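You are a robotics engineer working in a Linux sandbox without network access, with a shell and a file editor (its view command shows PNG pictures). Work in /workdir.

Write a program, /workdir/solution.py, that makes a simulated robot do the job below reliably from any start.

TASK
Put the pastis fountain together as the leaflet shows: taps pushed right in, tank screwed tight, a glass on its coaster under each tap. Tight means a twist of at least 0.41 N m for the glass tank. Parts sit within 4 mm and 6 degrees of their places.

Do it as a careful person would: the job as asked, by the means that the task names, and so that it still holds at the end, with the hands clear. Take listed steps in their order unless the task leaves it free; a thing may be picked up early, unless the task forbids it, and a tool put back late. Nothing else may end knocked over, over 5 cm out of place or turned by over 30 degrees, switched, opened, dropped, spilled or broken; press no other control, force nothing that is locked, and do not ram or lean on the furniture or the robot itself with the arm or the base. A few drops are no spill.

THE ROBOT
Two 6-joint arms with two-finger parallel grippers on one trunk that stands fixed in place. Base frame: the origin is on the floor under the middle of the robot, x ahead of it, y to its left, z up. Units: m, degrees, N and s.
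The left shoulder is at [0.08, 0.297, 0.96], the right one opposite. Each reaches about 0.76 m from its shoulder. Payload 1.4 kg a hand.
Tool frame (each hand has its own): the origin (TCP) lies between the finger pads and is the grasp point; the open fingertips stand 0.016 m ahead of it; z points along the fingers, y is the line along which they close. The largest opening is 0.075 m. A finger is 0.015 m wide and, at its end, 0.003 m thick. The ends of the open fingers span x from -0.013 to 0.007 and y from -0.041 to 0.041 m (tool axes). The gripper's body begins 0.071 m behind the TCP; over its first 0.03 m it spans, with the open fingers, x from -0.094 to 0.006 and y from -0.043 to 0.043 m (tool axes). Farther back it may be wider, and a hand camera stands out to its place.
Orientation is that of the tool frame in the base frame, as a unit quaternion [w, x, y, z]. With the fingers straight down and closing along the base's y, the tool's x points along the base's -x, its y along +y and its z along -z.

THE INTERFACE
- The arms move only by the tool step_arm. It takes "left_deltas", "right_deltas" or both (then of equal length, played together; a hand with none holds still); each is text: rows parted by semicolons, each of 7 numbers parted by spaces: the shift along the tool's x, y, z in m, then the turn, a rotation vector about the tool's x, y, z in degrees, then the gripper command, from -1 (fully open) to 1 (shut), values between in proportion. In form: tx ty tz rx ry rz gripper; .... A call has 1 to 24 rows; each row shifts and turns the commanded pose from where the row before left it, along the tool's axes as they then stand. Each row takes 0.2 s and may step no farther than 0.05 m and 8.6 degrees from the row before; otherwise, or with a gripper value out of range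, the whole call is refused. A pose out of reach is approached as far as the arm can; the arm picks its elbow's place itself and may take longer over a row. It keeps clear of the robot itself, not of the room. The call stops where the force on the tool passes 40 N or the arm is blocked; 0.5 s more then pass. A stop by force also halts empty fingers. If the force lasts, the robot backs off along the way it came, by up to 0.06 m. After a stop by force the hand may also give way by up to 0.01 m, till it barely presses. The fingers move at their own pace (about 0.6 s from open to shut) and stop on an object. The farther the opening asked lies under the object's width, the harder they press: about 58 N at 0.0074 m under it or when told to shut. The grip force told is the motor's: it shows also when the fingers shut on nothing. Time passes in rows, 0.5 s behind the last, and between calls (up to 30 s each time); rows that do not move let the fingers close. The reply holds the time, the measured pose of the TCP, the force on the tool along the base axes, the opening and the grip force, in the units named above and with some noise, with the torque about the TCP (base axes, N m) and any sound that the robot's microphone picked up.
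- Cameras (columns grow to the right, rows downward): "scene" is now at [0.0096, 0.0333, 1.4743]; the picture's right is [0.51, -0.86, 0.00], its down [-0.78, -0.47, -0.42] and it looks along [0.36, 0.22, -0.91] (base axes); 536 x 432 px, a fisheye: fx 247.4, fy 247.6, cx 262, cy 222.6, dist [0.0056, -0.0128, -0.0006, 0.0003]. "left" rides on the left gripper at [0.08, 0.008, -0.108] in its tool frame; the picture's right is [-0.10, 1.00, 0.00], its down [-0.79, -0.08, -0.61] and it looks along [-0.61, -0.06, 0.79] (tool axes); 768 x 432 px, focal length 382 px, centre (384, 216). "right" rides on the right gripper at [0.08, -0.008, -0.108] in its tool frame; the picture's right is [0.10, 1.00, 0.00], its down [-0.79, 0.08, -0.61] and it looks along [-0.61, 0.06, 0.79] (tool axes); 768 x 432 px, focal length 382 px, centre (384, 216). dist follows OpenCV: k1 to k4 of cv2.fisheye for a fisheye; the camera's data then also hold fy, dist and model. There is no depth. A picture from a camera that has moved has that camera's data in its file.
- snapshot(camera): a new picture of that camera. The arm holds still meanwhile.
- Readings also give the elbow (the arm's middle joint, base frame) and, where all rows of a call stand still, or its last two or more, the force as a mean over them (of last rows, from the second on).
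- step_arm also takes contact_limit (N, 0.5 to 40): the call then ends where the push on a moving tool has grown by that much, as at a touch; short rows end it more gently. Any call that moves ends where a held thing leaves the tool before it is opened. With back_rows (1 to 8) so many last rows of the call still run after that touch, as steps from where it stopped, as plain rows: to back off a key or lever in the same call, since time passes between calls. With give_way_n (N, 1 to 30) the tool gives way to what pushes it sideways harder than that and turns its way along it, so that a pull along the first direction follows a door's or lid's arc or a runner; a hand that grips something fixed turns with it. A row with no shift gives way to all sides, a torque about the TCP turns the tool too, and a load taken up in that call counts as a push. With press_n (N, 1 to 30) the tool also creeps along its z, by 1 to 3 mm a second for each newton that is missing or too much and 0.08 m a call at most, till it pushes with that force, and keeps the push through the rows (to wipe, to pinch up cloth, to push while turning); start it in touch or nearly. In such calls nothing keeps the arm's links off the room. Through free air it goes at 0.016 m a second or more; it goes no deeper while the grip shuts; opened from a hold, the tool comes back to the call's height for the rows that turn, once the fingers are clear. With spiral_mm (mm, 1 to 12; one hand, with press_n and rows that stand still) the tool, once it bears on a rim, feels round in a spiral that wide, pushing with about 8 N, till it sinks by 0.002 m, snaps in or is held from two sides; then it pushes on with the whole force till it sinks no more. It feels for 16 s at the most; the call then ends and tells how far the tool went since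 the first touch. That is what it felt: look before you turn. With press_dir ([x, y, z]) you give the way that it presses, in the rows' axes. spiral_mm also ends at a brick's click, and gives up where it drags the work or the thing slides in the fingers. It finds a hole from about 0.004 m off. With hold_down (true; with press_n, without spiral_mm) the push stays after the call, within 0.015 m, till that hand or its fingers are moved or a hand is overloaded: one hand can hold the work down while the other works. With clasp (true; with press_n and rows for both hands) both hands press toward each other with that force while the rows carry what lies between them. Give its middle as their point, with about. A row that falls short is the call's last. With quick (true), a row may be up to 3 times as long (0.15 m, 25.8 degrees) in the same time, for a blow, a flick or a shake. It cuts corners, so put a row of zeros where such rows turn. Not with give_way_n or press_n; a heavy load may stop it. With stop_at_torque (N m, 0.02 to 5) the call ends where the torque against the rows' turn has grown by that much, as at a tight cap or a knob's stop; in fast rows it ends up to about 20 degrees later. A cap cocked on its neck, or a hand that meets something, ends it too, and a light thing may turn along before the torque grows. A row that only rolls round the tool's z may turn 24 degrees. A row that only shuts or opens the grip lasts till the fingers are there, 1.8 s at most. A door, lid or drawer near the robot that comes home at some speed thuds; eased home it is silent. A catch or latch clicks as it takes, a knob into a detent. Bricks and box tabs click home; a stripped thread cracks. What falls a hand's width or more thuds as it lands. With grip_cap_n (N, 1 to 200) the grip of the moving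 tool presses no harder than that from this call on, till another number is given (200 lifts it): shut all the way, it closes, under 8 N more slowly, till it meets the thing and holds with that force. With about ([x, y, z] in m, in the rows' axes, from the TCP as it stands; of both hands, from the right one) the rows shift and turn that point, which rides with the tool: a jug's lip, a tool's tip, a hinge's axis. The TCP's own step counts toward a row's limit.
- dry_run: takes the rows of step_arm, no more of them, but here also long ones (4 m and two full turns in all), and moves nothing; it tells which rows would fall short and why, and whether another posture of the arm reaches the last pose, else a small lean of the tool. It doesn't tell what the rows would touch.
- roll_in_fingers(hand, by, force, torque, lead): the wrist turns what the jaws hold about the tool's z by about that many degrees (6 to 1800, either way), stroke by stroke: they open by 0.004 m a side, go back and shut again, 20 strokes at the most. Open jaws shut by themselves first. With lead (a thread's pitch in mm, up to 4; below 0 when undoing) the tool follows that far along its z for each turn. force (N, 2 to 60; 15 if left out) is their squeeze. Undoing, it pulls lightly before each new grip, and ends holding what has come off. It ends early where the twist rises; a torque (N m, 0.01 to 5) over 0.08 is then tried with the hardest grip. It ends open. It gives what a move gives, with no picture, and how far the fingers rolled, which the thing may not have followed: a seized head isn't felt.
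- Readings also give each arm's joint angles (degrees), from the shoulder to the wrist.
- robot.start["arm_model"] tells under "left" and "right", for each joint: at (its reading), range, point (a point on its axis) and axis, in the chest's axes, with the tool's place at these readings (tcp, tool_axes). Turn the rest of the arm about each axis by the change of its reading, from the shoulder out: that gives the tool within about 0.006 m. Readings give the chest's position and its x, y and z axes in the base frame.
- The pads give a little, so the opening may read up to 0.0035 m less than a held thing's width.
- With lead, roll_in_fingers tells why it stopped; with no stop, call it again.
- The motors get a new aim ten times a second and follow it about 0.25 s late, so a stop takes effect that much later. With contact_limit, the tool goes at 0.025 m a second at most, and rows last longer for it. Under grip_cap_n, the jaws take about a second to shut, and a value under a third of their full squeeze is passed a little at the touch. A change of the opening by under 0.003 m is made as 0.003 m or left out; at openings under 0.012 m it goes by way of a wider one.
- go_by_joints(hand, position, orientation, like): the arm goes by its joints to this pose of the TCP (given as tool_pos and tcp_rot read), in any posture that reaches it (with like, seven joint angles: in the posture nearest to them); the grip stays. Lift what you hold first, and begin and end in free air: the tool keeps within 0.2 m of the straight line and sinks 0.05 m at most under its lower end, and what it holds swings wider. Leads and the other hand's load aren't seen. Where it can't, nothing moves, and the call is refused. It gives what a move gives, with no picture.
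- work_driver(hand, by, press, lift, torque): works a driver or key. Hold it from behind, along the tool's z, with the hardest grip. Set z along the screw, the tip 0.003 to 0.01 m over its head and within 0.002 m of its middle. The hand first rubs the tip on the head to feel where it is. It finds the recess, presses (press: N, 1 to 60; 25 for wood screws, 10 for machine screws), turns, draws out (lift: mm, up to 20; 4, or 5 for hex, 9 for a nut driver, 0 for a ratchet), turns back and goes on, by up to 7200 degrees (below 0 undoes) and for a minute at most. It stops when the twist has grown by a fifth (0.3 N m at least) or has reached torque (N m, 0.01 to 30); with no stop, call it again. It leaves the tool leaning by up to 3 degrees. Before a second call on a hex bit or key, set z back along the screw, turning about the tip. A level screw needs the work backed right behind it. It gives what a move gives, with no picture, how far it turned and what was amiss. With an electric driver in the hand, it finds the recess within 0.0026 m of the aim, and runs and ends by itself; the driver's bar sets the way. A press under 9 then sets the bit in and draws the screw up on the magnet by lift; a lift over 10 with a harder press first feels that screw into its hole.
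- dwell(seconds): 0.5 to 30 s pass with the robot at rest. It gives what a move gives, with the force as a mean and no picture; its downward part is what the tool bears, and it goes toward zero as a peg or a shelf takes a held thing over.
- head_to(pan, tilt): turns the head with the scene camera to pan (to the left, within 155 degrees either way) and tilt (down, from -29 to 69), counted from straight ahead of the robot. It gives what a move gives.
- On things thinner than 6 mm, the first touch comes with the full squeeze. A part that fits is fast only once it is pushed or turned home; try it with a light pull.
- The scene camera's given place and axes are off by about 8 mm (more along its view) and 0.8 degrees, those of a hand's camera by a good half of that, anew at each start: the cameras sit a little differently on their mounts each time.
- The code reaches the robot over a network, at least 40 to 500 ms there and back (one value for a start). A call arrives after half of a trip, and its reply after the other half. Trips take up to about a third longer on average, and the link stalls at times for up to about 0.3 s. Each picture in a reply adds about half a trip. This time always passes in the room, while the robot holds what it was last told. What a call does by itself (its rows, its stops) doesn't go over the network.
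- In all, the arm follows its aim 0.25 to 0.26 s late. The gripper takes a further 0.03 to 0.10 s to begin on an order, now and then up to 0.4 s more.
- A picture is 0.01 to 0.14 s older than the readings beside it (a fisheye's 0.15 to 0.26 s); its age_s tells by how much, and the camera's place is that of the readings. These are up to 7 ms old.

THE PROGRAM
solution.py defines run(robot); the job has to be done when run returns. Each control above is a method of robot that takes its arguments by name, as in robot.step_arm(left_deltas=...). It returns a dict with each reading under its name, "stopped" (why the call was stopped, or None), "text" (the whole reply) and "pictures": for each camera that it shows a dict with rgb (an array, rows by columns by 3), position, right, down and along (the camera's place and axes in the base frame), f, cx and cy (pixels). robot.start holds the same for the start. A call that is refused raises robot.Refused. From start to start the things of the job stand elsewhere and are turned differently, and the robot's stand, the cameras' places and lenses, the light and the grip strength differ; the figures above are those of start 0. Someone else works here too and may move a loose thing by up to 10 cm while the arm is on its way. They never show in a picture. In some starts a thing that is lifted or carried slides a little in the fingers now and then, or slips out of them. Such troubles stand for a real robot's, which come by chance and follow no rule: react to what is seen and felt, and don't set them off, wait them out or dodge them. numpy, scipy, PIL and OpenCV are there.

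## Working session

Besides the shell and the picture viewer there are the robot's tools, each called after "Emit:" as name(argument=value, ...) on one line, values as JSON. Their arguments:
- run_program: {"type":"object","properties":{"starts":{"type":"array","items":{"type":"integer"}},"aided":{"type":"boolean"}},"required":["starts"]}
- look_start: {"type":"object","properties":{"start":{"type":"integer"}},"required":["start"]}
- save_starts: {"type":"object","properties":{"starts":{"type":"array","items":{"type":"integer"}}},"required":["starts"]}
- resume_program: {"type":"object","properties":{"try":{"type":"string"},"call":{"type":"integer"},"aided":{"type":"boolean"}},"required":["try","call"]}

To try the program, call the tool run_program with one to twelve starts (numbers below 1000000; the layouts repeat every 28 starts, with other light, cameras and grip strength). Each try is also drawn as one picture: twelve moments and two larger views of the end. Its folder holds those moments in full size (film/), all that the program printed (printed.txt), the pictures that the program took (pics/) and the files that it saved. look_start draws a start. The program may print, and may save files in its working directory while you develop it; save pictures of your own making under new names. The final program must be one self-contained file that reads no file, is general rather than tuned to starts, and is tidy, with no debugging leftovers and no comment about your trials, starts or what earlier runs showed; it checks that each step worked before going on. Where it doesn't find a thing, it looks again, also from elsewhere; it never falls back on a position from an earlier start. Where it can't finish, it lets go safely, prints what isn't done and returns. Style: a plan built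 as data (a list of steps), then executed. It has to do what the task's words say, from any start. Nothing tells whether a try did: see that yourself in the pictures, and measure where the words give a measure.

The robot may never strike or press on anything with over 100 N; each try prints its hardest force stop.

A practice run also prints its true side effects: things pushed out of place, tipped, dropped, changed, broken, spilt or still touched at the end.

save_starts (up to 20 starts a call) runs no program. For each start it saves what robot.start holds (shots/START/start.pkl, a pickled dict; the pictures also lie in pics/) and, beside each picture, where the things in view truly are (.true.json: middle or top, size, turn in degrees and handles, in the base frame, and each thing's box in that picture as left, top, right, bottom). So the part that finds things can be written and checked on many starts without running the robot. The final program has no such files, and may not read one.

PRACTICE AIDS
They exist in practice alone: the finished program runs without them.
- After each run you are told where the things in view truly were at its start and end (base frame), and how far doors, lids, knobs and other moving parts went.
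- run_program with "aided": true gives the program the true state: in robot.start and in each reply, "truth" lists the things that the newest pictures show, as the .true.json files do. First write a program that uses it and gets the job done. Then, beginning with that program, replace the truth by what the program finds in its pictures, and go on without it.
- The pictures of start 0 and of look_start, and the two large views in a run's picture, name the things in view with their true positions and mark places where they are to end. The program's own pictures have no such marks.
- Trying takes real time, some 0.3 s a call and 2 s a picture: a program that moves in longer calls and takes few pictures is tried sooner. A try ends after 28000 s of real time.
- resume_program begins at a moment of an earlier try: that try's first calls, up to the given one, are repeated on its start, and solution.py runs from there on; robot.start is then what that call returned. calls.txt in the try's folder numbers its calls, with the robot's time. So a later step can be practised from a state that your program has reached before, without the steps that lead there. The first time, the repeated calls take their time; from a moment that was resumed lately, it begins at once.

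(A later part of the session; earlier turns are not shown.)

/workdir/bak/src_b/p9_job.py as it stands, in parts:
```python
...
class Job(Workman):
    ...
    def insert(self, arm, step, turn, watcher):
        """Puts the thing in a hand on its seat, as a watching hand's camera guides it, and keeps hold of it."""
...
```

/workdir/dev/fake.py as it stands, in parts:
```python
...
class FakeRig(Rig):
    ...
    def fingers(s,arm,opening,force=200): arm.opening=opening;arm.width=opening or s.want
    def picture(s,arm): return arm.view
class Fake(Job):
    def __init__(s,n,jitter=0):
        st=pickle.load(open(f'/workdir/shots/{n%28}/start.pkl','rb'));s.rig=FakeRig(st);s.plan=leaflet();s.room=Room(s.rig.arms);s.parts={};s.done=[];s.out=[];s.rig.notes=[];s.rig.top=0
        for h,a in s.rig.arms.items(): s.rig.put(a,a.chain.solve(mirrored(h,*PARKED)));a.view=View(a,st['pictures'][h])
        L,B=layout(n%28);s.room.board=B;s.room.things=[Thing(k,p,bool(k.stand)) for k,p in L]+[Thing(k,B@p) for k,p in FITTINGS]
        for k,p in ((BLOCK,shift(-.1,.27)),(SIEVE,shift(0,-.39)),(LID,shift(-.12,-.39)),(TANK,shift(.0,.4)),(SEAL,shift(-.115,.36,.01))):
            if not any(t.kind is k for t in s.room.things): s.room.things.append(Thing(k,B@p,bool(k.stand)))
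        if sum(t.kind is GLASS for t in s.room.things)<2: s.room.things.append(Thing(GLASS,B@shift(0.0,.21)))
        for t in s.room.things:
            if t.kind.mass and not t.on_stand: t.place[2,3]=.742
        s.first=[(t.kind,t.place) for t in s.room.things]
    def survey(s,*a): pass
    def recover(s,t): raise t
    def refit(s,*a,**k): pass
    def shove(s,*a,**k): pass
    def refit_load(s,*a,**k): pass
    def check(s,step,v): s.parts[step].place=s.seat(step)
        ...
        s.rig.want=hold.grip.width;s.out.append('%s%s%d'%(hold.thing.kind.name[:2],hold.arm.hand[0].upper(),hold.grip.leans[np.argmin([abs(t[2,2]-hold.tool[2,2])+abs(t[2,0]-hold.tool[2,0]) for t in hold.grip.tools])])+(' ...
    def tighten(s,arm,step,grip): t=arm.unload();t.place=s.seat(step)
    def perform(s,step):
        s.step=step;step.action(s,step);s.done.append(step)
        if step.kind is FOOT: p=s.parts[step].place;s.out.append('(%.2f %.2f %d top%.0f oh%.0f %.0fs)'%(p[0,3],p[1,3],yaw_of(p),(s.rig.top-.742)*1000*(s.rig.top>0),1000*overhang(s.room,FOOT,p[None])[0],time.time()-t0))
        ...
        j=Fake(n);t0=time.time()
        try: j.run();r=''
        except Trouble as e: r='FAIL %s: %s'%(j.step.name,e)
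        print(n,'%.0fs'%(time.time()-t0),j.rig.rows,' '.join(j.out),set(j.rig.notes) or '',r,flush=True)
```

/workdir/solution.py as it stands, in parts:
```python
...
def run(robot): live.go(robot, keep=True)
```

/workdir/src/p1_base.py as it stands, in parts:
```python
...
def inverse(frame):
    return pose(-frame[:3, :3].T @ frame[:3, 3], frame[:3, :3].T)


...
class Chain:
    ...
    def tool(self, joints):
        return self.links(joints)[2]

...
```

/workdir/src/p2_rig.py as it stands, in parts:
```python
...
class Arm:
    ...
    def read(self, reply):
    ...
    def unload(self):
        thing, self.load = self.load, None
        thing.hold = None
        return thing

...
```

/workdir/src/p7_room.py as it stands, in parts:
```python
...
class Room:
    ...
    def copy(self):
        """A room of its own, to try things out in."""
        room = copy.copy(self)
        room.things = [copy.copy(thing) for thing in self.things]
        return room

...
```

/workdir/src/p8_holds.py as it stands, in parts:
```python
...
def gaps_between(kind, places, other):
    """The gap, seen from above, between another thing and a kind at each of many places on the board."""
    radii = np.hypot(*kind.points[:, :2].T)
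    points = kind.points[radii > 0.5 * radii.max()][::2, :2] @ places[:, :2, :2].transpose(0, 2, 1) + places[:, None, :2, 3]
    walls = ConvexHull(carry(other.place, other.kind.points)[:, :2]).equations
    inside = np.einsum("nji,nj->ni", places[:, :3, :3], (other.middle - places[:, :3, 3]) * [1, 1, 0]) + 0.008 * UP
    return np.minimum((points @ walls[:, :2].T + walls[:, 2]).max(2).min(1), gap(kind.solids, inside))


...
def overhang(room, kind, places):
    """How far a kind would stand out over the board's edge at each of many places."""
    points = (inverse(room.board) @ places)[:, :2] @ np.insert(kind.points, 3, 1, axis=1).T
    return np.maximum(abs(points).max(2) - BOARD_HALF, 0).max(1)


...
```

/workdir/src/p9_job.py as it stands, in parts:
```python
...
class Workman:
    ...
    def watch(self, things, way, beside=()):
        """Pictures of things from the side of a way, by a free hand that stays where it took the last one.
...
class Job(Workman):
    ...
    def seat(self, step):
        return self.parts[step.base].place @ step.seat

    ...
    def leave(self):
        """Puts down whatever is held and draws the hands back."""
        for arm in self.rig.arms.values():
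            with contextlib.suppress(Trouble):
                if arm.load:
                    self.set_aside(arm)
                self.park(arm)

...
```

```bash
cd /workdir && cat src/p5_sight.py src/p6a_search.py; cat dev/plan28.py dev/x1.py
```

```text
# ---------------------------------------------------------------- pictures, and fitting shapes to their edges

COLOUR_MIX = np.array([[0.4, 0.4, 0.2], [0.8, 0, -0.8], [1.2, -1.2, 0]], np.float32)  # lightness and two hues


class View:
    """A picture of a hand camera, with the camera's true place."""

    def __init__(self, arm, picture):
        self.arm, self.joints, self.width = arm, arm.joints.copy(), arm.width
        self.rgb = np.ascontiguousarray(picture["rgb"])
        self.focal, self.centre = picture["f"], np.array([picture["cx"], picture["cy"]]) - 0.5
        self.camera = arm.tool @ arm.mount

    @property
    def eye(self):
        return self.camera[:3, 3]

    @property
    def tool(self):
        return self.camera @ inverse(self.arm.mount)

    def project(self, points):
        local = carry(inverse(self.camera), points)
        return local[..., :2] / np.maximum(local[..., 2:], 0.01) * self.focal + self.centre

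    def frames(self, pixels, margin=4):
        return ((pixels > margin) & (pixels < np.array(self.rgb.shape[1::-1]) - 1 - margin)).all(-1)

    def sees(self, points, screens=()):
        """Whether points lie in the picture, hidden neither by the hand nor by other solids."""
        hand = moved(hand_screens(self.arm.hand, self.width), self.tool)
        return self.frames(self.project(points)) & ~hidden(hand + list(screens), points, self.eye)

    def open_pixels(self):
        """A mask of the pixels that the hand does not cover."""
        mask = np.full(self.rgb.shape[:2], 255, np.uint8)
        for solid in moved(hand_screens(self.arm.hand, self.width), self.tool):
            corners = self.project(carry(solid.frame, solid.corners)).astype(np.int32)
            cv2.fillConvexPoly(mask, cv2.convexHull(corners), 0)
        return mask

    def colours(self, pixels):
        flat = pixels.reshape(-1, pixels.shape[-2], 2).astype(np.float32)
        values = cv2.remap(self.rgb.astype(np.float32), flat, None, cv2.INTER_LINEAR, borderMode=cv2.BORDER_REPLICATE)
        return values.reshape(pixels.shape[:-1] + (3,))

    def edges_across(self, pixels, normals, reach):
        """Offsets and strengths (0 to 1) of the best edges that cross each normal within reach."""
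        offsets = np.arange(-reach - 3, reach + 3.1, 0.5)
        sideways = np.array([-1.5, 0, 1.5])[:, None, None] * (normals[:, ::-1] * [1, -1])
        strips = self.colours((pixels + sideways)[:, :, None] + offsets[:, None] * normals[:, None])
        level = ndimage.uniform_filter1d(strips.mean((0, 3)), 9, axis=1) + 25
        strips = strips @ COLOUR_MIX.T
        across = np.linalg.norm(ndimage.gaussian_filter1d(strips.mean(0), 1.4, axis=1, order=1), axis=2) * 2
        along = np.linalg.norm(ndimage.gaussian_filter1d(strips[2] - strips[0], 1.4, axis=1), axis=2) / 3
        before, middle, after = across[:, 4:-6], across[:, 5:-5], across[:, 6:-4]
        contrast = (np.maximum(across - 1.5 * along - 1, 0) / level)[:, 5:-5]
        strength = contrast ** 2 / (contrast ** 2 + 0.045 ** 2) * ((middle > before) & (middle >= after))
        places = offsets[5:-5] + 0.25 * (after - before) / np.maximum(2 * middle - before - after, 1e-6)
        best = np.argsort(-strength, axis=1)[:, :2 + int(reach / 2)]
        return np.take_along_axis(places, best, 1).clip(-99, 99), np.take_along_axis(strength, best, 1)

    def edge_map(self):
        """At half size and for eight directions: how clearly an edge runs that way nearby; NaN behind the hand."""
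        smooth = cv2.GaussianBlur(self.rgb.astype(np.float32), (0, 0), 0.9)
        level = cv2.blur(smooth.mean(2), (5, 5)) + 25
        down, right = np.gradient(smooth @ COLOUR_MIX.T, axis=(0, 1))
        angles = np.linspace(0, np.pi, 8, endpoint=False, dtype=np.float32)
        across = np.stack([np.linalg.norm(np.cos(angle) * down - np.sin(angle) * right, axis=2) for angle in angles], 2)
        contrast = np.maximum(across - 1.5 * np.roll(across, 4, 2) - 1, 0) / level[..., None]
        strength = ndimage.maximum_filter(contrast ** 2 / (contrast ** 2 + 0.04 ** 2), (4, 4, 1))[::2, ::2]
        strength = ndimage.gaussian_filter(strength, (1.1, 1.1, 0))
        strength -= 0.7 * ndimage.uniform_filter(strength.mean(2), 9)[..., None]
        strength[self.open_pixels()[::2, ::2] == 0] = np.nan
        strength[[0, -1]] = strength[:, [0, -1]] = np.nan
        return strength.astype(np.float16)


class Fit:
    """Where a shape was found. support is the share of its outline that lies on edges in the pictures."""

    def __init__(self, place, support=0.0, points=0, covariance=np.eye(6)):
        self.place, self.support, self.points, self.covariance = place, support, points, covariance


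def sample_edges(solids, place, pivot, view, reach, screens, bare):
    """For the outline that a view shows: its shift per unit nudge about the pivot, and the edges near it."""
    points, directions = outline(solids, carry(inverse(place), view.eye))
    points, directions = carry(place, points), directions @ place[:3, :3].T
    pixels = view.project(points)
    tangents = view.project(points + SPACING * directions) - pixels
    lengths = np.linalg.norm(tangents, axis=1)
    kept = (view.frames(pixels) if bare else view.sees(points, screens)) & (lengths > 0.3)
    kept &= np.diff(np.floor(np.cumsum(np.minimum(lengths / 3, 1))), prepend=0) > 0
    if kept.sum() < 8:
        return None
    points, pixels, normals = points[kept], pixels[kept], unit(tangents[kept, ::-1] * [1, -1])
    depth = (points - view.eye) @ view.camera[:3, 2]
    slope = np.c_[normals * view.focal, -(normals * (pixels - view.centre)).sum(1)] / depth[:, None]
    slope = slope @ view.camera[:3, :3].T
    slope = np.c_[slope @ pivot[:3, :3], np.radians(np.cross(points - pivot[:3, 3], slope)) @ pivot[:3, :3]]
    return (slope, normals, *view.edges_across(pixels, normals, reach))


def refine(solids, guess, views, spread, reach=8, pivot=None, screens=(), wobble=1.0, bare=False):
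    """Fits a shape to the edges of pictures.

    spread is the guess's doubt along and about the pivot's axes (m and degrees), reach the first search
    distance in pixels and wobble the doubt of each camera's aim in pixels. screens may hide the shape.
    """
    pivot = guess if pivot is None else pivot
    random = np.random.default_rng(0)
    prior = np.r_[spread, np.full(2 * len(views), wobble if len(views) > 1 else 0.01)] ** -2.0
    values, place = np.zeros(len(prior)), guess
    for turn, reach in enumerate([reach, max(reach / 2, 3), 3]):
        blocks = []
        for index, view in enumerate(views):
            own = pose((pivot @ nudge(values))[:3, 3], pivot[:3, :3])
            sample = sample_edges(solids, place, own, view, reach + (len(views) > 1), screens, bare)
            if sample:
                slope = np.zeros((len(sample[0]), len(prior)))
                slope[:, :6], slope[:, 6 + 2 * index:8 + 2 * index] = sample[:2]
                blocks.append((slope, sample[2] + (sample[0] @ values[:6])[:, None], sample[3]))
        if not blocks:
            return Fit(guess)
        slope, offsets, strengths = (np.vstack(column) for column in zip(*blocks))
        starts = values[None]
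        if turn == 0:
            scatter = np.linalg.inv(slope[:, :6].T @ slope[:, :6] / len(slope) / (reach / 4) ** 2 + np.diag(prior[:6]))
            starts = np.zeros((int(1.5 * reach), len(prior)))
            starts[1:, :6] = random.normal(size=(len(starts) - 1, 6)) @ np.linalg.cholesky(scatter).T
        for width in np.geomspace(max(reach / 3.5, 1.3), 0.8, 9):
            misses = offsets - (starts @ slope.T)[..., None]
            pulls = strengths * np.exp(-0.5 * (misses / width) ** 2)
            total = pulls.sum(2)
            weights = total / (total + 0.25) / width ** 2 / 3
            normal = (slope.T * weights[:, None]) @ slope + np.diag(prior)
            pull = (weights * (pulls * misses).sum(2) / (total + 1e-9)) @ slope - prior * starts
            starts = starts + 1.3 * np.linalg.solve(normal, pull[..., None])[..., 0]
        best = np.argmax(np.log(total + 0.25).sum(1) / 3 - 0.5 * starts ** 2 @ prior)
        values = starts[best]
        place = pivot @ nudge(values) @ inverse(pivot) @ guess
    return Fit(place, pulls[best].max(1).mean(), len(slope), np.linalg.inv(normal[best])[:6, :6])


# ---------------------------------------------------------------- searching pictures for the parts

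BOARD_HEIGHT = 0.742  # roughly; the pictures tell it better
BOARD_HALF, BOARD_THICKNESS = np.array([0.165, 0.44]), 0.012


@functools.lru_cache(4000)
def template(kind, on_stand, direction, count):
    """Some points, with their directions, of a kind's outline as it is seen from a direction."""
    points, directions = outline(kind.solids + kind.stand * on_stand, kind.middle + 0.3 * unit(np.array(direction) + 0.01))
    some = np.linspace(0, len(points) - 1, count).astype(int)
    return np.insert(points[some], 3, 1, axis=1).T.astype(np.float32), directions[some].T.astype(np.float32)


def likeness(kind, on_stand, places, views, count):
    """A quick score, for each of many places, of how well a kind's outline falls on edges in the views."""
    total, weight = np.zeros(len(places)), np.zeros(len(places))
    middles = places[:, :3, :3] @ kind.middle + places[:, :3, 3]
    for view in views:
        near = np.linalg.norm(middles - view.eye, axis=1) < 0.47 + kind.radius
        inside = view.frames(view.project(middles), -kind.radius * 1000)
        own = np.flatnonzero(near & inside & ((middles - view.eye) @ view.camera[:3, 2] > 0.05))
        bearings = np.round(4.5 * unit(np.einsum("nji,nj->ni", places[own, :3, :3], view.eye - middles[own])))
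        groups = bearings @ [1, 16, 256]
        lens = np.c_[np.eye(3, 2) * view.focal / 2, np.r_[view.centre / 2 + 0.5, 1]] @ inverse(view.camera)[:3]
        for first in np.unique(groups, return_index=True)[1]:
            group = own[groups == groups[first]]
            points, directions = template(kind, on_stand, tuple(bearings[first]), count)
            matrices = (lens @ places[group]).astype(np.float32).transpose(1, 0, 2)
            (x, y, depth), (dx, dy, dz) = matrices @ points, matrices[..., :3] @ directions
            x, y = x / np.maximum(depth, 0.01), y / np.maximum(depth, 0.01)
            way = (np.arctan2(dy - y * dz, dx - x * dz) * np.float32(8 / np.pi) + 8.5).astype(int) & 7
            rows, columns = view.edge_map.shape[:2]
            values = view.edge_map[y.clip(0, rows - 1).astype(int), x.clip(0, columns - 1).astype(int), way].astype(np.float32)
            total[group] += np.nansum(values, 1) / values.shape[1]
            weight[group] += np.isfinite(values).mean(1)
    return total / (weight + 0.5)


def grid(xs, ys, step):
    return np.stack(np.meshgrid(np.arange(*xs, step), np.arange(*ys, step)), -1).reshape(-1, 2)


def resting_places(kind, board, spots, stances):
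    """Places with a kind's middle over spots of the board's plane: flat on board or table, or aslant on the edge."""
    beyond = np.sign(spots) * np.maximum(abs(spots) - BOARD_HALF + 0.025, 0)
    slants = [(np.eye(3), np.ones(len(spots), bool))]
    for heading, tilt in itertools.product(np.radians(range(0, 360, 45)), (15, 22, 29) if kind.radius < 0.08 else ()):
        outward = np.array([np.cos(heading), np.sin(heading), 0])
        slants.append((spin(tilt * np.cross(UP, outward)), (unit(beyond) @ outward[:2] > 0.9) & (abs(beyond).max(1) < 0.05)))
    found = []
    for stance, (slant, own) in itertools.product(stances, slants):
        rotation = slant @ stance[:3, :3]
        points = (kind.points - kind.middle) @ rotation.T
        points = points[points[:, 2] < points[:, 2].min() + BOARD_THICKNESS + 0.002]
        over = (abs(spots[own, None] + points[:, :2]) < BOARD_HALF).all(2)
        on_board = np.where(over, -points[:, 2], -1).max(1)
        on_table = -points[:, 2].min() - BOARD_THICKNESS
        if slant[2, 2] == 1:
            stable = (abs(spots[own]) < BOARD_HALF + 0.003).all(1) | (on_board < on_table)
        else:
            stable = abs(on_board - on_table) < 0.003
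        places = np.tile(pose(rotation=rotation), (stable.sum(), 1, 1))
        places[:, :3, 3] = np.c_[spots[own], np.maximum(on_board, on_table)][stable] - rotation @ kind.middle
        found.append(places)
    return board @ np.vstack(found)


def nearest_views(views, point, count=6):
    seeing = [view for view in views if view.frames(view.project(point), -10)]
    return sorted(seeing, key=lambda view: np.linalg.norm(view.eye - point) + 0.15 * ~view.sees(point[None])[0])[:count]


def best_fits(kind, on_stand, places, views, count):
    """Exact fits at the most promising of many places."""
    places = places[np.argsort(-likeness(kind, on_stand, places, views, 20))[:3000]]
    scores = likeness(kind, on_stand, places, views, 40 + int(600 * kind.radius))
    middles = places[:, :3, :3] @ kind.middle + places[:, :3, 3]
    fits = []
    while len(fits) < count and scores.max(initial=0) > 0.08:
        best = np.argmax(scores)
        slant = 5 if 8 < tilt_of(places[best]) < 172 else 1.2
        fits.append(refine(kind.solids + kind.stand * on_stand, places[best], nearest_views(views, middles[best]),
                           [0.004, 0.004, 0.003, slant, slant, 8], 10, pose(middles[best]), wobble=0.6))
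        scores[np.linalg.norm(middles - middles[best], axis=1) < 0.012] = 0
    return fits


class Thing:
    """A part and what is known of its place. While it is held, hold is its pose in the tool's frame, in a grip."""

    def __init__(self, kind, place, on_stand=False):
        self.kind, self.place, self.on_stand = kind, place, on_stand
        self.hold, self.grip, self.clarity = None, None, kind.clarity

    @property
    def shape(self):
        return self.kind.solids + self.kind.stand * self.on_stand

    @property
    def solids(self):
        return moved(self.shape, self.place)

    @property
    def middle(self):
        return carry(self.place, self.kind.middle)

    def outline(self, eye):
        return carry(self.place, outline(self.shape, carry(inverse(self.place), eye))[0])

    def overlaps(self, other):
        return any(gap(moved(first.kind.solids, first.place), np.vstack([carry(second.place, second.kind.points), second.middle])).min() < -0.002
                   for first, second in ((self, other), (other, self)))


def pick_out(wanted, fits, known=()):
    """Things for a list of kinds, from the clearest of the fits (kind, on_stand, fit) that do not overlap."""
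    found = []
    for kind, on_stand, fit in sorted(fits, key=lambda own: -own[2].support / own[0].clarity):
        thing = Thing(kind, fit.place, on_stand)
        missing = wanted.count(kind) > sum(other.kind is kind for other in found)
        if missing and fit.support > 0.62 * kind.clarity and not any(map(thing.overlaps, found + list(known))):
            found.append(thing)
    return found


def loose_fits(kind, board, spots, views, stances=None):
    """Fits of a kind that lies loose with its middle over one of the spots of the board's plane."""
    stances = stances or [turn_z(yaw) for yaw in range(0, kind.period or 1, 5 if kind is FOOT else 15)]
    return [(kind, False, fit) for fit in best_fits(kind, False, resting_places(kind, board, spots, stances), views, 5)]


def board_under(things):
    """The board's pose, from the parts on its holders and those that stand flat on it."""
    held = sorted((thing for thing in things if thing.on_stand), key=lambda thing: (thing.kind is TAP, thing.place[0, 3]))
    seen, own = np.array([thing.place[:3, 3] for thing in held]), np.array([place[:3, 3] for _, place in STANDS])
    rough = shift(*(seen - own).mean(0))
    flat = [thing.place[:3, 3] for thing in things if not thing.on_stand and tilt_of(thing.place) < 4
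            and abs(thing.place[2, 3] - rough[2, 3]) < 0.006]

    def misses(values):
        board = rough @ nudge(values)
        return np.r_[(carry(board, own) - seen).ravel(), carry(inverse(board), np.reshape(flat, (-1, 3)))[:, 2], 0.001 * values[3:5]]

    result = optimize.least_squares(misses, np.zeros(6), x_scale=[0.001] * 3 + [0.2] * 3, gtol=1e-12)
    if abs(result.fun).max() > 0.008:
        raise Trouble("the board's holders do not show")
    return rough @ nudge(result.x)


def find_parts(wanted, views):
    """The board's pose and the things for a list of kinds."""
    fits = []
    for kind, stand in dict(STANDS).items():
        places = np.array([shift(x, y, BOARD_HEIGHT) @ stand for x, y in grid((0.3, 0.7), (-0.2, 0.4), 0.005)])
        fits += [(kind, True, fit) for fit in best_fits(kind, True, places, views, 4)]
    things = pick_out(wanted, fits)
    if len(things) == len(STANDS):
        board = board_under(things)
        for kind in dict.fromkeys(kind for kind in wanted if not kind.stand):
            spots = grid((-0.13, 0.13), (-0.2, 0.2), 0.006) if kind is FOOT else grid((-0.23, 0.19), (-0.51, 0.51), 0.005)
            fits += loose_fits(kind, board, spots, views)
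        things = pick_out(wanted, fits)
    missing = [kind.name for kind in set(wanted) if wanted.count(kind) > sum(thing.kind is kind for thing in things)]
    if missing:
        raise Trouble("not found: " + ", ".join(missing))
    return board_under(things), things
from e2 import *
def paint(things,board,extra=(),S=430):
    im=np.full((int(.42*S),int(.95*S),3),255,np.uint8);P=lambda p:np.c_[(board[1,3]+.475-p[:,1])*S,(board[0,3]+.19-p[:,0])*S].astype(np.int32)
    cv2.polylines(im,[cv2.convexHull(P(carry(board,BOARD.corners)))],1,(0,150,200))
    col={FOOT:(90,90,90),COASTER:(200,60,0),GLASS:(200,200,0),BLOCK:(0,0,0),TAP:(0,0,220),SEAL:(0,0,120),TANK:(0,160,0),SIEVE:(160,0,160),LID:(0,120,255)}
    for k,pl in things: cv2.fillConvexPoly(im,cv2.convexHull(P(carry(pl,k.points))),col.get(k,(180,180,180)))
    for k,pl in extra: cv2.polylines(im,[cv2.convexHull(P(carry(pl,k.points)))],1,(0,0,255))
    for y in(.3,0,-.3): cv2.circle(im,tuple(P(np.array([[.4,y]]))[0].tolist()),2,(0,0,0),-1)
    return im
def layout(s):
    T=[t for t in truth(s) if t['name'] in NAMES];L=[(NAMES[t['name']],from_truth(t)) for t in T];B=[p for k,p in L if k is BOARD]
    tp=np.mean([p[:3,3] for k,p in L if k is TAP],0);se=[p[:3,3] for k,p in L if k is SEAL]
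    if B and se and '-v' in sys.argv: print(s,np.round(np.array([carry(inverse(B[0]),p[:3,3]) for k,p in L if k in(TAP,SEAL)]).ravel()*1000),len(L))
    return [(k,p) for k,p in L if k is not BOARD],B[0] if B else shift(tp[0]+.075,tp[1]+.27,.742)
if __name__=='__main__':
    I=[]
    for s in range(28):
        L,B=layout(s);im=paint(L,B);cv2.putText(im,'%d x%.2f'%(s,B[0,3]),(2,12),0,.45,(0,0,0));I.append(im)
    tile(I,1640)
from harness import *
globals().update({k:v for k,v in sol.__dict__.items() if not k.startswith('__')})
NAMES={'fountain foot':FOOT,'blue coaster':COASTER,'pastis glass':GLASS,'tap block':BLOCK,'little tap':TAP,'rubber seal':SEAL,'ice sieve':SIEVE,'fountain lid':LID,'glass tank':TANK,'yellow parts board':BOARD}
WANTED=[FOOT,COASTER,COASTER,GLASS,GLASS,BLOCK,TAP,TAP,SEAL,TANK,SIEVE,LID]
def from_truth(t):
    k=NAMES[t['name']]
    if k is BOARD: return shift(*t['centre'][:2],.742)@turn_z(t['yaw']+90)
    return shift(*t['centre'])@turn_z(t['yaw'])@shift(*-k.middle)
def setup(r):
    st=restore(r)
    if st: return st
    rig=Rig(r);views=[];T={}
    rig.line(rig.arms['right'],mirrored('right',*PARKED),.03)
    for h,a in rig.arms.items():
        for s in SURVEY:
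            rig.line(a,mirrored(h,*s),.03);views.append(rig.picture(a));views[-1].index=r.n
            for t in [t for t in r.truth or [] if t['name'] in NAMES]: T[(t['name'],tuple(t['centre']))]=t
        rig.line(a,mirrored(h,*PARKED),.03)
    places=calibrate(views,{h:fit_mount([v for v in views if v.arm.hand==h]) for h in HANDS})
    dump((views,list(T.values()),places),'survey.pkl')
    room=Room(rig.arms)
    for t in T.values():
        k=NAMES[t['name']];th=Thing(k,from_truth(t),bool(k.stand));U=sorted([v for v in views if v.sees(np.array([t['centre']]))[0]],key=lambda v:np.linalg.norm(v.eye-t['centre']))[:8]
        f=refine(th.shape,th.place,U if k is not BOARD else views[::2],[.004]*3+[1+t['tilt']/2]*2+[1],14 if t['tilt'] else 10,wobble=.5);print(k.name,len(U),'%.2f'%f.support,(f.place-th.place)[:3,3]*1000,'tilt %.1f'%tilt_of(f.place));th.place=f.place
        if k is BOARD: room.board=th
        else: room.things.append(th)
    checkpoint(r,(rig,room),'survey');return rig,room
def helpers(rig,room):
    def go(a,M,skip=()):
        s=rig.follow(a,room.way(a,a.chain.solve(M),skip))
        if s: print('STOP',s)
    def err(a,M): return np.r_[(a.tool-M)[:3,3]*1000,spin_of(a.tool@inverse(M))]
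    def show(a,tag,M=None): print(rig.robot.n,tag,'p',a.tool[:3,3]*1000 if M is None else err(a,M),'lag',a.lag,'F',a.force,'T',a.torque,'w %.1f %.0fN'%(a.width*1000,a.squeeze),rig.reply.get('stopped') or '',rig.reply.get('sound') or '')
    def get(k,i=0): return sorted([t for t in room.things if t.kind is k],key=lambda t:t.place[0,3])[i]
    def tru(k):
        for t in rig.robot.truth or []:
            if NAMES.get(t['name']) is k: print('   truth',k.name,t['centre'],t['yaw'],t['tilt'])
    return go,err,show,get,tru
def wrapped(f):
    def run(robot):
        r=Logged(robot)
        try: f(r)
        except Exception: traceback.print_exc(file=sys.stdout)
        finally: r.save()
    return run
def skills(rig,room):
    go,err,show,get,tru=helpers(rig,room);r=rig.robot;IM=[]
    def pic(a):
        v=rig.picture(a);v.index=r.n;return v
    def refit(t,v,spread=(.003,.003,.0015,1,1,2),screens=(),reach=12):
        f=refine(t.shape,t.place,[v],spread,reach,screens=screens);print('  refit',t.kind.name,'%.2f'%f.support,f.points,(f.place-t.place)[:3,3]*1000,spin_of(f.place@inverse(t.place)),'sd',np.sqrt(np.diag(f.covariance))*[1e3,1e3,1e3,1,1,1]);t.place=f.place
    def rehold(a,v,g):
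        t=a.load;f=refine(t.kind.solids,v.tool@t.hold,[v],[.0015,.0004,.0015,1.5,4,2],10,pivot=v.tool@g.pad);h=inverse(v.tool)@f.place
        print('  rehold',t.kind.name,'%.2f'%f.support,f.points,(h-t.hold)[:3,3]*1000,spin_of(h@inverse(t.hold)),'sd',np.sqrt(np.diag(f.covariance))*[1e3,1e3,1e3,1,1,1]);t.hold=h;t.place=f.place
    def take(a,t,g,H,lift=.03):
        rig.fingers(a,g.opening);go(a,t.place@H@shift(z=-.04));refit(t,pic(a));G=t.place@H
        rig.line(a,G);rig.settle(a,G,.0008);show(a,'at grip',G);rig.fingers(a,0,g.force);show(a,'shut',G)
        t.hold=inverse(a.tool)@t.place;a.load=t
        if t.on_stand: t.on_stand=False
        rig.line(a,shift(z=lift)@G,.012);show(a,'lifted',shift(z=lift)@G);rehold(a,pic(a),g)
    def drop(a,g,back=.03):
        t=a.load;t.place=a.tool@t.hold;t.hold=None;a.load=None;rig.send({a:[a.joints+a.sag]});rig.fingers(a,g.opening);rig.line(a,a.tool@shift(z=-back))
    def push(a,F,point=None,rows=3):
        q=a.joints.copy();lag=a.lag;want=a.sag+a.bearing(q)+a.lead_for(q,F,point=point);rig.send({a:[q+lag+(want-lag)*(i+1)/rows for i in range(rows)]})
    def park(a): go(a,mirrored(a.hand,*PARKED))
    return pic,refit,rehold,take,drop,push,park
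```

```bash
cd /workdir/dev && python3 - <<'E'
s=open('fake.py').read()
s=s.replace("s.done=[];s.out=[];","s.done=[];s.lost=[];s.setbacks=collections.Counter();s.out=[];")
s=s.replace("    def recover(s,t): raise t\n","")
s=s.replace("def refit_load(s,*a,**k): pass","def refit_load(s,*a,**k): return True")
s=s.replace("    def picture(s,arm): return arm.view\n","    def picture(s,arm): v=arm.view=copy.copy(arm.view);v.camera=arm.tool@arm.mount;v.width=arm.width;return v\n")
s=s.replace("def tighten(s,arm,step,grip): t=arm.unload();t.place=s.seat(step)","def tighten(s,arm,step,grip): t=arm.unload();t.place=s.seat(step);return True\n    def watch(s,*a):\n        V=super().watch(*a);s.out.append('w'+V[0].arm.hand[0]+'/'.join('%.0f'%(1000*np.linalg.norm(v.eye-a[0][0].middle)) for v in V));return V")
s=s.replace("        try: j.run();r=''\n","        try:\n            for st in j.plan: j.perform(st)\n            j.leave();r=''\n")
s=s.replace("r,flush=True)","r,'mem %.0f'%(__import__('resource').getrusage(0).ru_maxrss/1e3),flush=True)")
open('fake.py','w').write(s)
E
(OMP_NUM_THREADS=1 python3 fake.py "[3,8,19]" > /tmp/f1.txt 2>&1 &) ; OMP_NUM_THREADS=1 python3 fake.py "[22,0,13]" > /tmp/f2.txt 2>&1; sleep 15; cat /tmp/f1.txt /tmp/f2.txt
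```

```text
3 74s 1000 foR30 (0.43 0.01 79 top30 oh0 44s) coL30 coR30 glL30 glR30 blL20 taR28/2 wl214 taR20 seL20 taL38 wr213/213 wl214 siL38 liR38   mem 519
8 57s 1023 coR30 foL30/1 (0.46 -0.02 -89 top70 oh0 29s) coR38 coL30 glR30 glL30 blL30 taR20 taR28/2 wr219 seL30 taL38 wr213/213 wl214 siR38 liR38   mem 538
19 54s 872 foL30 (0.50 0.10 0 top-0 oh7 25s) coL20 coL30 glL30 glR30 blL30 taL52/2 wr214 taR36/3 wr219 seL20 taL38 wr214/214 wr214 siR52 liR52   mem 539
22 61s 1011 foL30 (0.56 0.17 50 top30 oh0 32s) coL20 coL30 glL30 glR38 blL30 taL44/2 wl214 taR44/3 wl219 seL30 taL38 wr213/213 wl214 siR30 siL38 liL52   mem 518
0 58s 884 foL20 (0.52 0.08 11 top31 oh0 27s) coL20 coL30 glL30 glR30 blL30 taL36/2 wl219 taR36/3 wl219 seL30 taL38 wr213/213 wr213 siR52 liR52   mem 542
13 64s 887 foL30 (0.55 0.28 40 top30 oh0 41s) coL20 coL30 glL30 glL30 blL30 taL36/2 wl220 taL44 seL20 taL38 wr313/273 wl215 siR30 siL38 liL45   mem 542
```

```bash
cd /workdir/dev && cat > t22.py <<'E'
from fake import *
import tracemalloc,resource
rss=lambda:resource.getrusage(0).ru_maxrss/1e3
j=Fake(8);print('start',rss())
import sys
last=[rss()];cnt=[0]
def prof(frame,event,arg):
    if event=='return':
        m=rss()
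        if m>last[0]+12: print('%.0f'%m,frame.f_code.co_name,frame.f_back.f_code.co_name,frame.f_back.f_back.f_code.co_name);last[0]=m
sys.setprofile(prof)
j.perform(j.plan[0])
E
OMP_NUM_THREADS=1 python3 t22.py; free -m; nproc
```

```text
start 102.636
191 _amax overhang arrangement
509 _amax gaps_between arrangement
               total        used        free      shared  buff/cache   available
Mem:            3984         316        3594          13         298        3668
Swap:              0           0           0
2Exception ignored in: <function _removeHandlerRef at 0x7fa66c5a2160>
Traceback (most recent call last):
  File "/workdir/dev/t22.py", line 9, in prof
  File "/workdir/dev/t22.py", line 3, in <lambda>
TypeError: 'NoneType' object is not callable
```

```bash
cd /workdir && python3 - <<'E'
p='src/p8_holds.py';s=open(p).read()
s=s.replace("""    return np.minimum((points @ walls[:, :2].T + walls[:, 2]).max(2).min(1), gap(kind.solids, inside))
""","""    outside = functools.reduce(np.maximum, (points @ wall[:2] + wall[2] for wall in walls))
    return np.minimum(outside.min(1), gap(kind.solids, inside))
""")
s=s.replace("""    points = (inverse(room.board) @ places)[:, :2] @ np.insert(kind.points, 3, 1, axis=1).T
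""","""    corners = kind.points[ConvexHull(kind.points).vertices]
    points = (inverse(room.board) @ places)[:, :2] @ np.insert(corners, 3, 1, axis=1).T
""")
open(p,'w').write(s)
E
cd dev; OMP_NUM_THREADS=1 python3 t22.py 2>&1 | head; cat ../src/p6_calib.py | sed -n 1,141p; cat devlog.py harness.py
```

```text
start 102.744
122 carry gaps_between arrangement
137 <genexpr> gaps_between arrangement
167 _moveaxis_dispatcher solve strain
181 _sum solve strain
203 stack solve strain
215 solve strain hold_table
Exception ignored in: <function _removeHandlerRef at 0x7f9ffdce6c00>
Traceback (most recent call last):


# ---------------------------------------------------------------- calibration of joints and cameras from pictures

def fit_mount(views):
    """The error of a camera's given mount, from the open fingers' outline, with its information matrix."""
    view = copy.copy(views[0])
    view.rgb, view.camera = np.mean([own.rgb for own in views], 0), view.arm.given_mount
    fingers, spread = finger_solids(view.width), [0.004, 0.004, 0.007, 0.45, 0.45, 0.45]
    fit = max((refine(fingers, view.camera @ shift(z=depth) @ inverse(view.camera), [view], spread, 24, view.camera, bare=True)
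               for depth in (-0.008, 0, 0.008)), key=lambda own: own.support)
    error = inverse(view.camera) @ inverse(fit.place) @ view.camera
    covariance = 4 * fit.covariance + np.diag([0.0003, 0.0003, 0.0004, 0.05, 0.05, 0.05]) ** 2
    if fit.support < 0.25:
        return np.zeros(6), np.diag(np.power(spread, -2.0))
    return np.r_[error[:3, 3], spin_of(error)], np.linalg.inv(covariance)


def match_features(views):
    """Tracks of SIFT features, as arrays: view, track and picture point (in focal lengths) of each sighting."""
    sift = cv2.SIFT_create(1500, contrastThreshold=0.015, enable_precise_upscale=True)
    spots, looks = [], []
    for view in views:
        free = cv2.erode(view.open_pixels(), np.ones((15, 15)))
        keys, descriptors = sift.detectAndCompute(cv2.cvtColor(view.rgb, cv2.COLOR_RGB2GRAY), free)
        spots.append((np.array([key.pt for key in keys]).reshape(-1, 2) - view.centre) / view.focal)
        looks.append(np.sqrt(descriptors / descriptors.sum(1, keepdims=True)) if keys else np.zeros((0, 128)))
    first = np.cumsum([0] + [len(own) for own in spots])
    pairs = []
    for a, b in itertools.combinations(range(len(views)), 2):
        if views[a].camera[:3, 2] @ views[b].camera[:3, 2] < 0.5 or min(len(spots[a]), len(spots[b])) < 15:
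            continue
        gaps = np.sqrt(np.maximum(2 - 2 * looks[a] @ looks[b].T, 0))
        best, (nearest, second) = gaps.argmin(1), np.partition(gaps, 1, axis=1)[:, :2].T
        kept = np.flatnonzero((nearest < 0.75 * second) & (gaps.argmin(0)[best] == np.arange(len(best))))
        rays = [unit(np.insert(spots[k][own], 2, 1, axis=1) @ views[k].camera[:3, :3].T)
                for k, own in ((a, kept), (b, best[kept]))]
        plane = unit(np.cross(views[a].camera[:3, 3] - views[b].camera[:3, 3], rays[0]))
        kept = kept[abs((plane * rays[1]).sum(1)) < 0.25]
        if len(kept) >= 15:
            agree = cv2.findEssentialMat(spots[a][kept], spots[b][best[kept]], np.eye(3), cv2.RANSAC, 0.999, 0.003)[1]
            if agree is not None and agree.sum() >= 12:
                kept = kept[agree.ravel() > 0]
                pairs.append(np.array([first[a] + kept, first[b] + best[kept]]))
    if len(pairs) < len(views):
        raise Trouble("the pictures have too little in common to calibrate the arms")
    pairs = np.hstack(pairs)
    links = sparse.coo_matrix((np.ones(pairs.shape[1]), pairs), shape=(first[-1],) * 2)
    track = sparse.csgraph.connected_components(links, directed=False)[1]
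    seen_in = np.repeat(np.arange(len(views)), np.diff(first))
    sightings = np.bincount(track)
    different = np.bincount(np.unique(track * len(views) + seen_in) // len(views))
    kept = ((sightings >= 3) & (sightings == different))[track]
    return seen_in[kept], np.unique(track[kept], return_inverse=True)[1], np.vstack(spots)[kept]


def place_features(cameras, track, spots):
    """A first place for each tracked feature: the depth at which its rays agree best."""
    rays = unit(np.einsum("nij,nj->ni", cameras[:, :3, :3], np.insert(spots, 2, 1, axis=1)))
    gather = sparse.csr_matrix((1 / np.bincount(track)[track], (track, np.arange(len(track)))))
    places = np.array([gather @ (cameras[:, :3, 3] + depth * rays) for depth in np.geomspace(0.2, 5, 14)])
    agreement = [gather @ (unit(own[track] - cameras[:, :3, 3]) * rays).sum(1) for own in places]
    return places[np.argmax(agreement, 0), np.arange(places.shape[1])]


def calibrate(views, mounts):
    """Finds each arm's joint offsets, shift and camera mount by bundle adjustment; returns the features' places.

    mounts gives, by hand, the mount's error as the fingers' outline tells it, with its information matrix.
    Unknowns: six offsets, six mount errors and three shifts for each arm, then six joint plays for each view.
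    """
    seen_in, track, spots = match_features(views)
    count, rows = len(views), np.repeat(np.arange(2 * len(track)), 9)
    expected = np.zeros(30 + 6 * count)
    prior = np.diag(np.r_[np.tile([2.0, 1.5, 1.5, 3, 3, 4] + [1] * 9, 2), np.full(6 * count, 0.14)] ** -2)
    for first, hand in zip((0, 15), HANDS):
        mount = slice(first + 6, first + 12)
        expected[mount], prior[mount, mount] = mounts[hand]
        slope = np.mean([view.arm.told.jacobian(view.joints)[:3] for view in views if view.arm.hand == hand], 0)
        tool_error = np.c_[slope * np.radians(1), np.zeros((3, 6)), np.eye(3)] / 0.003
        prior[first:first + 15, first:first + 15] += tool_error.T @ tool_error
    values = expected.copy()

    def cameras_and_slopes():
        cameras, slopes = [], np.zeros((6 * count, len(values)))
        for index, view in enumerate(views):
            arm, first = view.arm, 15 * HANDS.index(view.arm.hand)
            play = slice(30 + 6 * index, 36 + 6 * index)
            arm.chain.offsets = values[first:first + 6].copy()
            arm.chain.base = arm.told.base + values[first + 12:first + 15]
            arm.mount = arm.given_mount @ nudge(values[first + 6:first + 12])
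            joints = view.joints + values[play]
            camera = arm.chain.tool(joints) @ arm.mount
            own = slopes[6 * index:6 * index + 6]
            own[:, first:first + 6] = own[:, play] = arm.chain.jacobian(joints, camera[:3, 3]) * np.radians(1)
            own[:, first + 6:first + 12] = np.kron(np.diag([1, np.radians(1)]), camera[:3, :3])
            own[:3, first + 12:first + 15] = np.eye(3)
            cameras.append(camera)
        return np.array(cameras), slopes

    places = place_features(cameras_and_slopes()[0][seen_in], track, spots)
    columns = np.c_[6 * seen_in[:, None] + np.arange(6), 6 * count + 3 * track[:, None] + np.arange(3)]
    for reach in np.r_[np.geomspace(30, 0.8, 24), [0.8] * 6]:
        cameras, slopes = cameras_and_slopes()
        rotations, levers = cameras[seen_in, :3, :3], places[track] - cameras[seen_in, :3, 3]
        local = np.einsum("nji,nj->ni", rotations, levers)
        depth = np.maximum(local[:, 2:], 0.03)
        misses = (local[:, :2] / depth - spots) * views[0].focal
        weights = 1 / np.sqrt(1 + (misses ** 2).sum(1) / reach ** 2) / max(0.5, reach / 3)
        by_place = np.concatenate([np.broadcast_to(np.eye(2), (len(track), 2, 2)), -(local[:, :2] / depth)[..., None]], 2)
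        by_place = by_place @ rotations.transpose(0, 2, 1) * (views[0].focal * weights / depth[:, 0])[:, None, None]
        blocks = np.concatenate([-by_place, np.cross(by_place, levers[:, None]), by_place], 2)
        jacobian = sparse.csr_matrix((blocks.ravel(), (rows, np.repeat(columns, 2, 0).ravel())))
        jacobian.resize(2 * len(track), 6 * count + places.size)
        by_view, by_point = jacobian[:, :6 * count], jacobian[:, 6 * count:]
        pull = (misses * weights[:, None]).ravel()
        own = (by_point.T @ by_point + 20 * sparse.eye(places.size)).tobsr((3, 3))
        own = sparse.bsr_matrix((np.linalg.inv(own.data), own.indices, own.indptr))
        mixed = by_view.T @ by_point
        normal = slopes.T @ (by_view.T @ by_view - mixed @ own @ mixed.T).toarray() @ slopes + prior
        gradient = slopes.T @ (by_view.T @ pull - mixed @ (own @ (by_point.T @ pull))) + prior @ (values - expected)
        step = -np.linalg.solve(normal, gradient)
        values += step
        places -= (own @ (by_point.T @ pull + mixed.T @ (slopes @ step))).reshape(-1, 3)
    for view, camera in zip(views, cameras_and_slopes()[0]):
        view.camera = camera
    if (np.linalg.norm(misses, axis=1) < 1.5).sum() < 15 * count:
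        raise Trouble("the calibration does not fit the pictures")
    return places[np.bincount(track, np.linalg.norm(misses, axis=1)) < np.bincount(track)]


# x, y, z, heading and lean of the left tool for the first look over the table; the right tool mirrors them
SURVEY = [(0.27, 0.42, 0.95, 5, -5), (0.34, 0.48, 0.95, 15, 0), (0.42, 0.45, 0.94, 80, 5), (0.45, 0.50, 0.94, 0, 10),
          (0.50, 0.40, 0.98, -45, 28), (0.36, 0.36, 1.0, -15, 45), (0.28, 0.33, 0.95, -15, 0), (0.44, 0.26, 0.95, 55, 8),
          (0.45, 0.20, 0.95, -80, 5), (0.58, 0.20, 0.96, -10, 40), (0.44, 0.10, 0.98, 20, 32), (0.46, 0.05, 0.95, -45, 18),
          (0.34, 0.05, 0.95, -10, 0), (0.32, 0.16, 1.02, -5, 28), (0.33, 0.24, 0.94, 0, -8)]
PARKED = (0.24, 0.50, 0.97, 45, 5)


def mirrored(hand, x, y, z, heading, lean):
    return shift(x, y * SIDE[hand], z) @ pointing(heading * SIDE[hand], lean)
import pickle,time
class Logged:
    """Wraps the robot and records every call for offline study."""
    def __init__(s,robot):
        s._r=robot;s.start=robot.start;s.Refused=robot.Refused;s.log=[('start',{},robot.start)]
    def __getattr__(s,n):
        def f(**k):
            r=getattr(s._r,n)(**k);s.log.append((n,k,r));return r
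        return f
    def save(s): pickle.dump(s.log,open('log.pkl','wb'))
"""Development harness: loads src as module 'sol', logs calls, saves and restores checkpoints."""
import sys,glob,pickle,os,time,types,traceback,io
import numpy as np
sol=types.ModuleType('sol');sys.modules['sol']=sol
SRC=os.environ.get('SRC','/workdir/src')
for _f in sorted(glob.glob(SRC+'/p*.py')): exec(compile(open(_f).read(),_f,'exec'),sol.__dict__)
np.set_printoptions(precision=2,suppress=True,linewidth=170)
def key(r): return '%.2f_'%r.get('clock',-1)+'_'.join('%.1f'%x for h in('left','right') for x in r.get(h+'_joint angles',[]))
class Logged:
    def __init__(s,robot):
        s._r=robot;s.start=robot.start;s.Refused=robot.Refused;s.log=[('start',{},robot.start)];s.base=0;s.truth=robot.start.get('truth');s.last=robot.start
    def __getattr__(s,n):
        if n.startswith('__'): raise AttributeError(n)
        def f(**k):
            r=getattr(s._r,n)(**k);s.log.append((n,k,{**r,'pictures':{c:{**p,'rgb':None if not s.keep else p['rgb']} for c,p in r['pictures'].items()}}));s.truth=r.get('truth') or s.truth;s.last=r;return r
        return f
    keep=False
    @property
    def n(s): return s.base+len(s.log)-1
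    def save(s): pickle.dump(s.log,open('log.pkl','wb'))
def dump(obj,f,r=None):
    class P(pickle.Pickler):
        def persistent_id(s,o):
            if isinstance(o,sol.Kind) and o.mass: return o.name.upper()
            if isinstance(o,Logged): return 'robot'
    P(open(f,'wb')).dump(obj)
def undump(f,r=None):
    class U(pickle.Unpickler):
        def persistent_load(s,i): return r if i=='robot' else getattr(sol,i,None) or next(old)[0]
    old=iter(sol.FITTINGS)
    return U(open(f,'rb')).load()
def checkpoint(r,state,name=''):
    if 'left_joint angles' not in r.last: r.dwell(seconds=.5)
    dump((r.n,state),'/workdir/dev/ck/'+key(r.last)+'.pkl');print('CHECKPOINT',name,'call',r.n)
def restore(r):
    f='/workdir/dev/ck/'+key(r.start)+'.pkl'
    if r.start.get('clock') and os.path.exists(f):
        r.base,state=undump(f,r);return state
```

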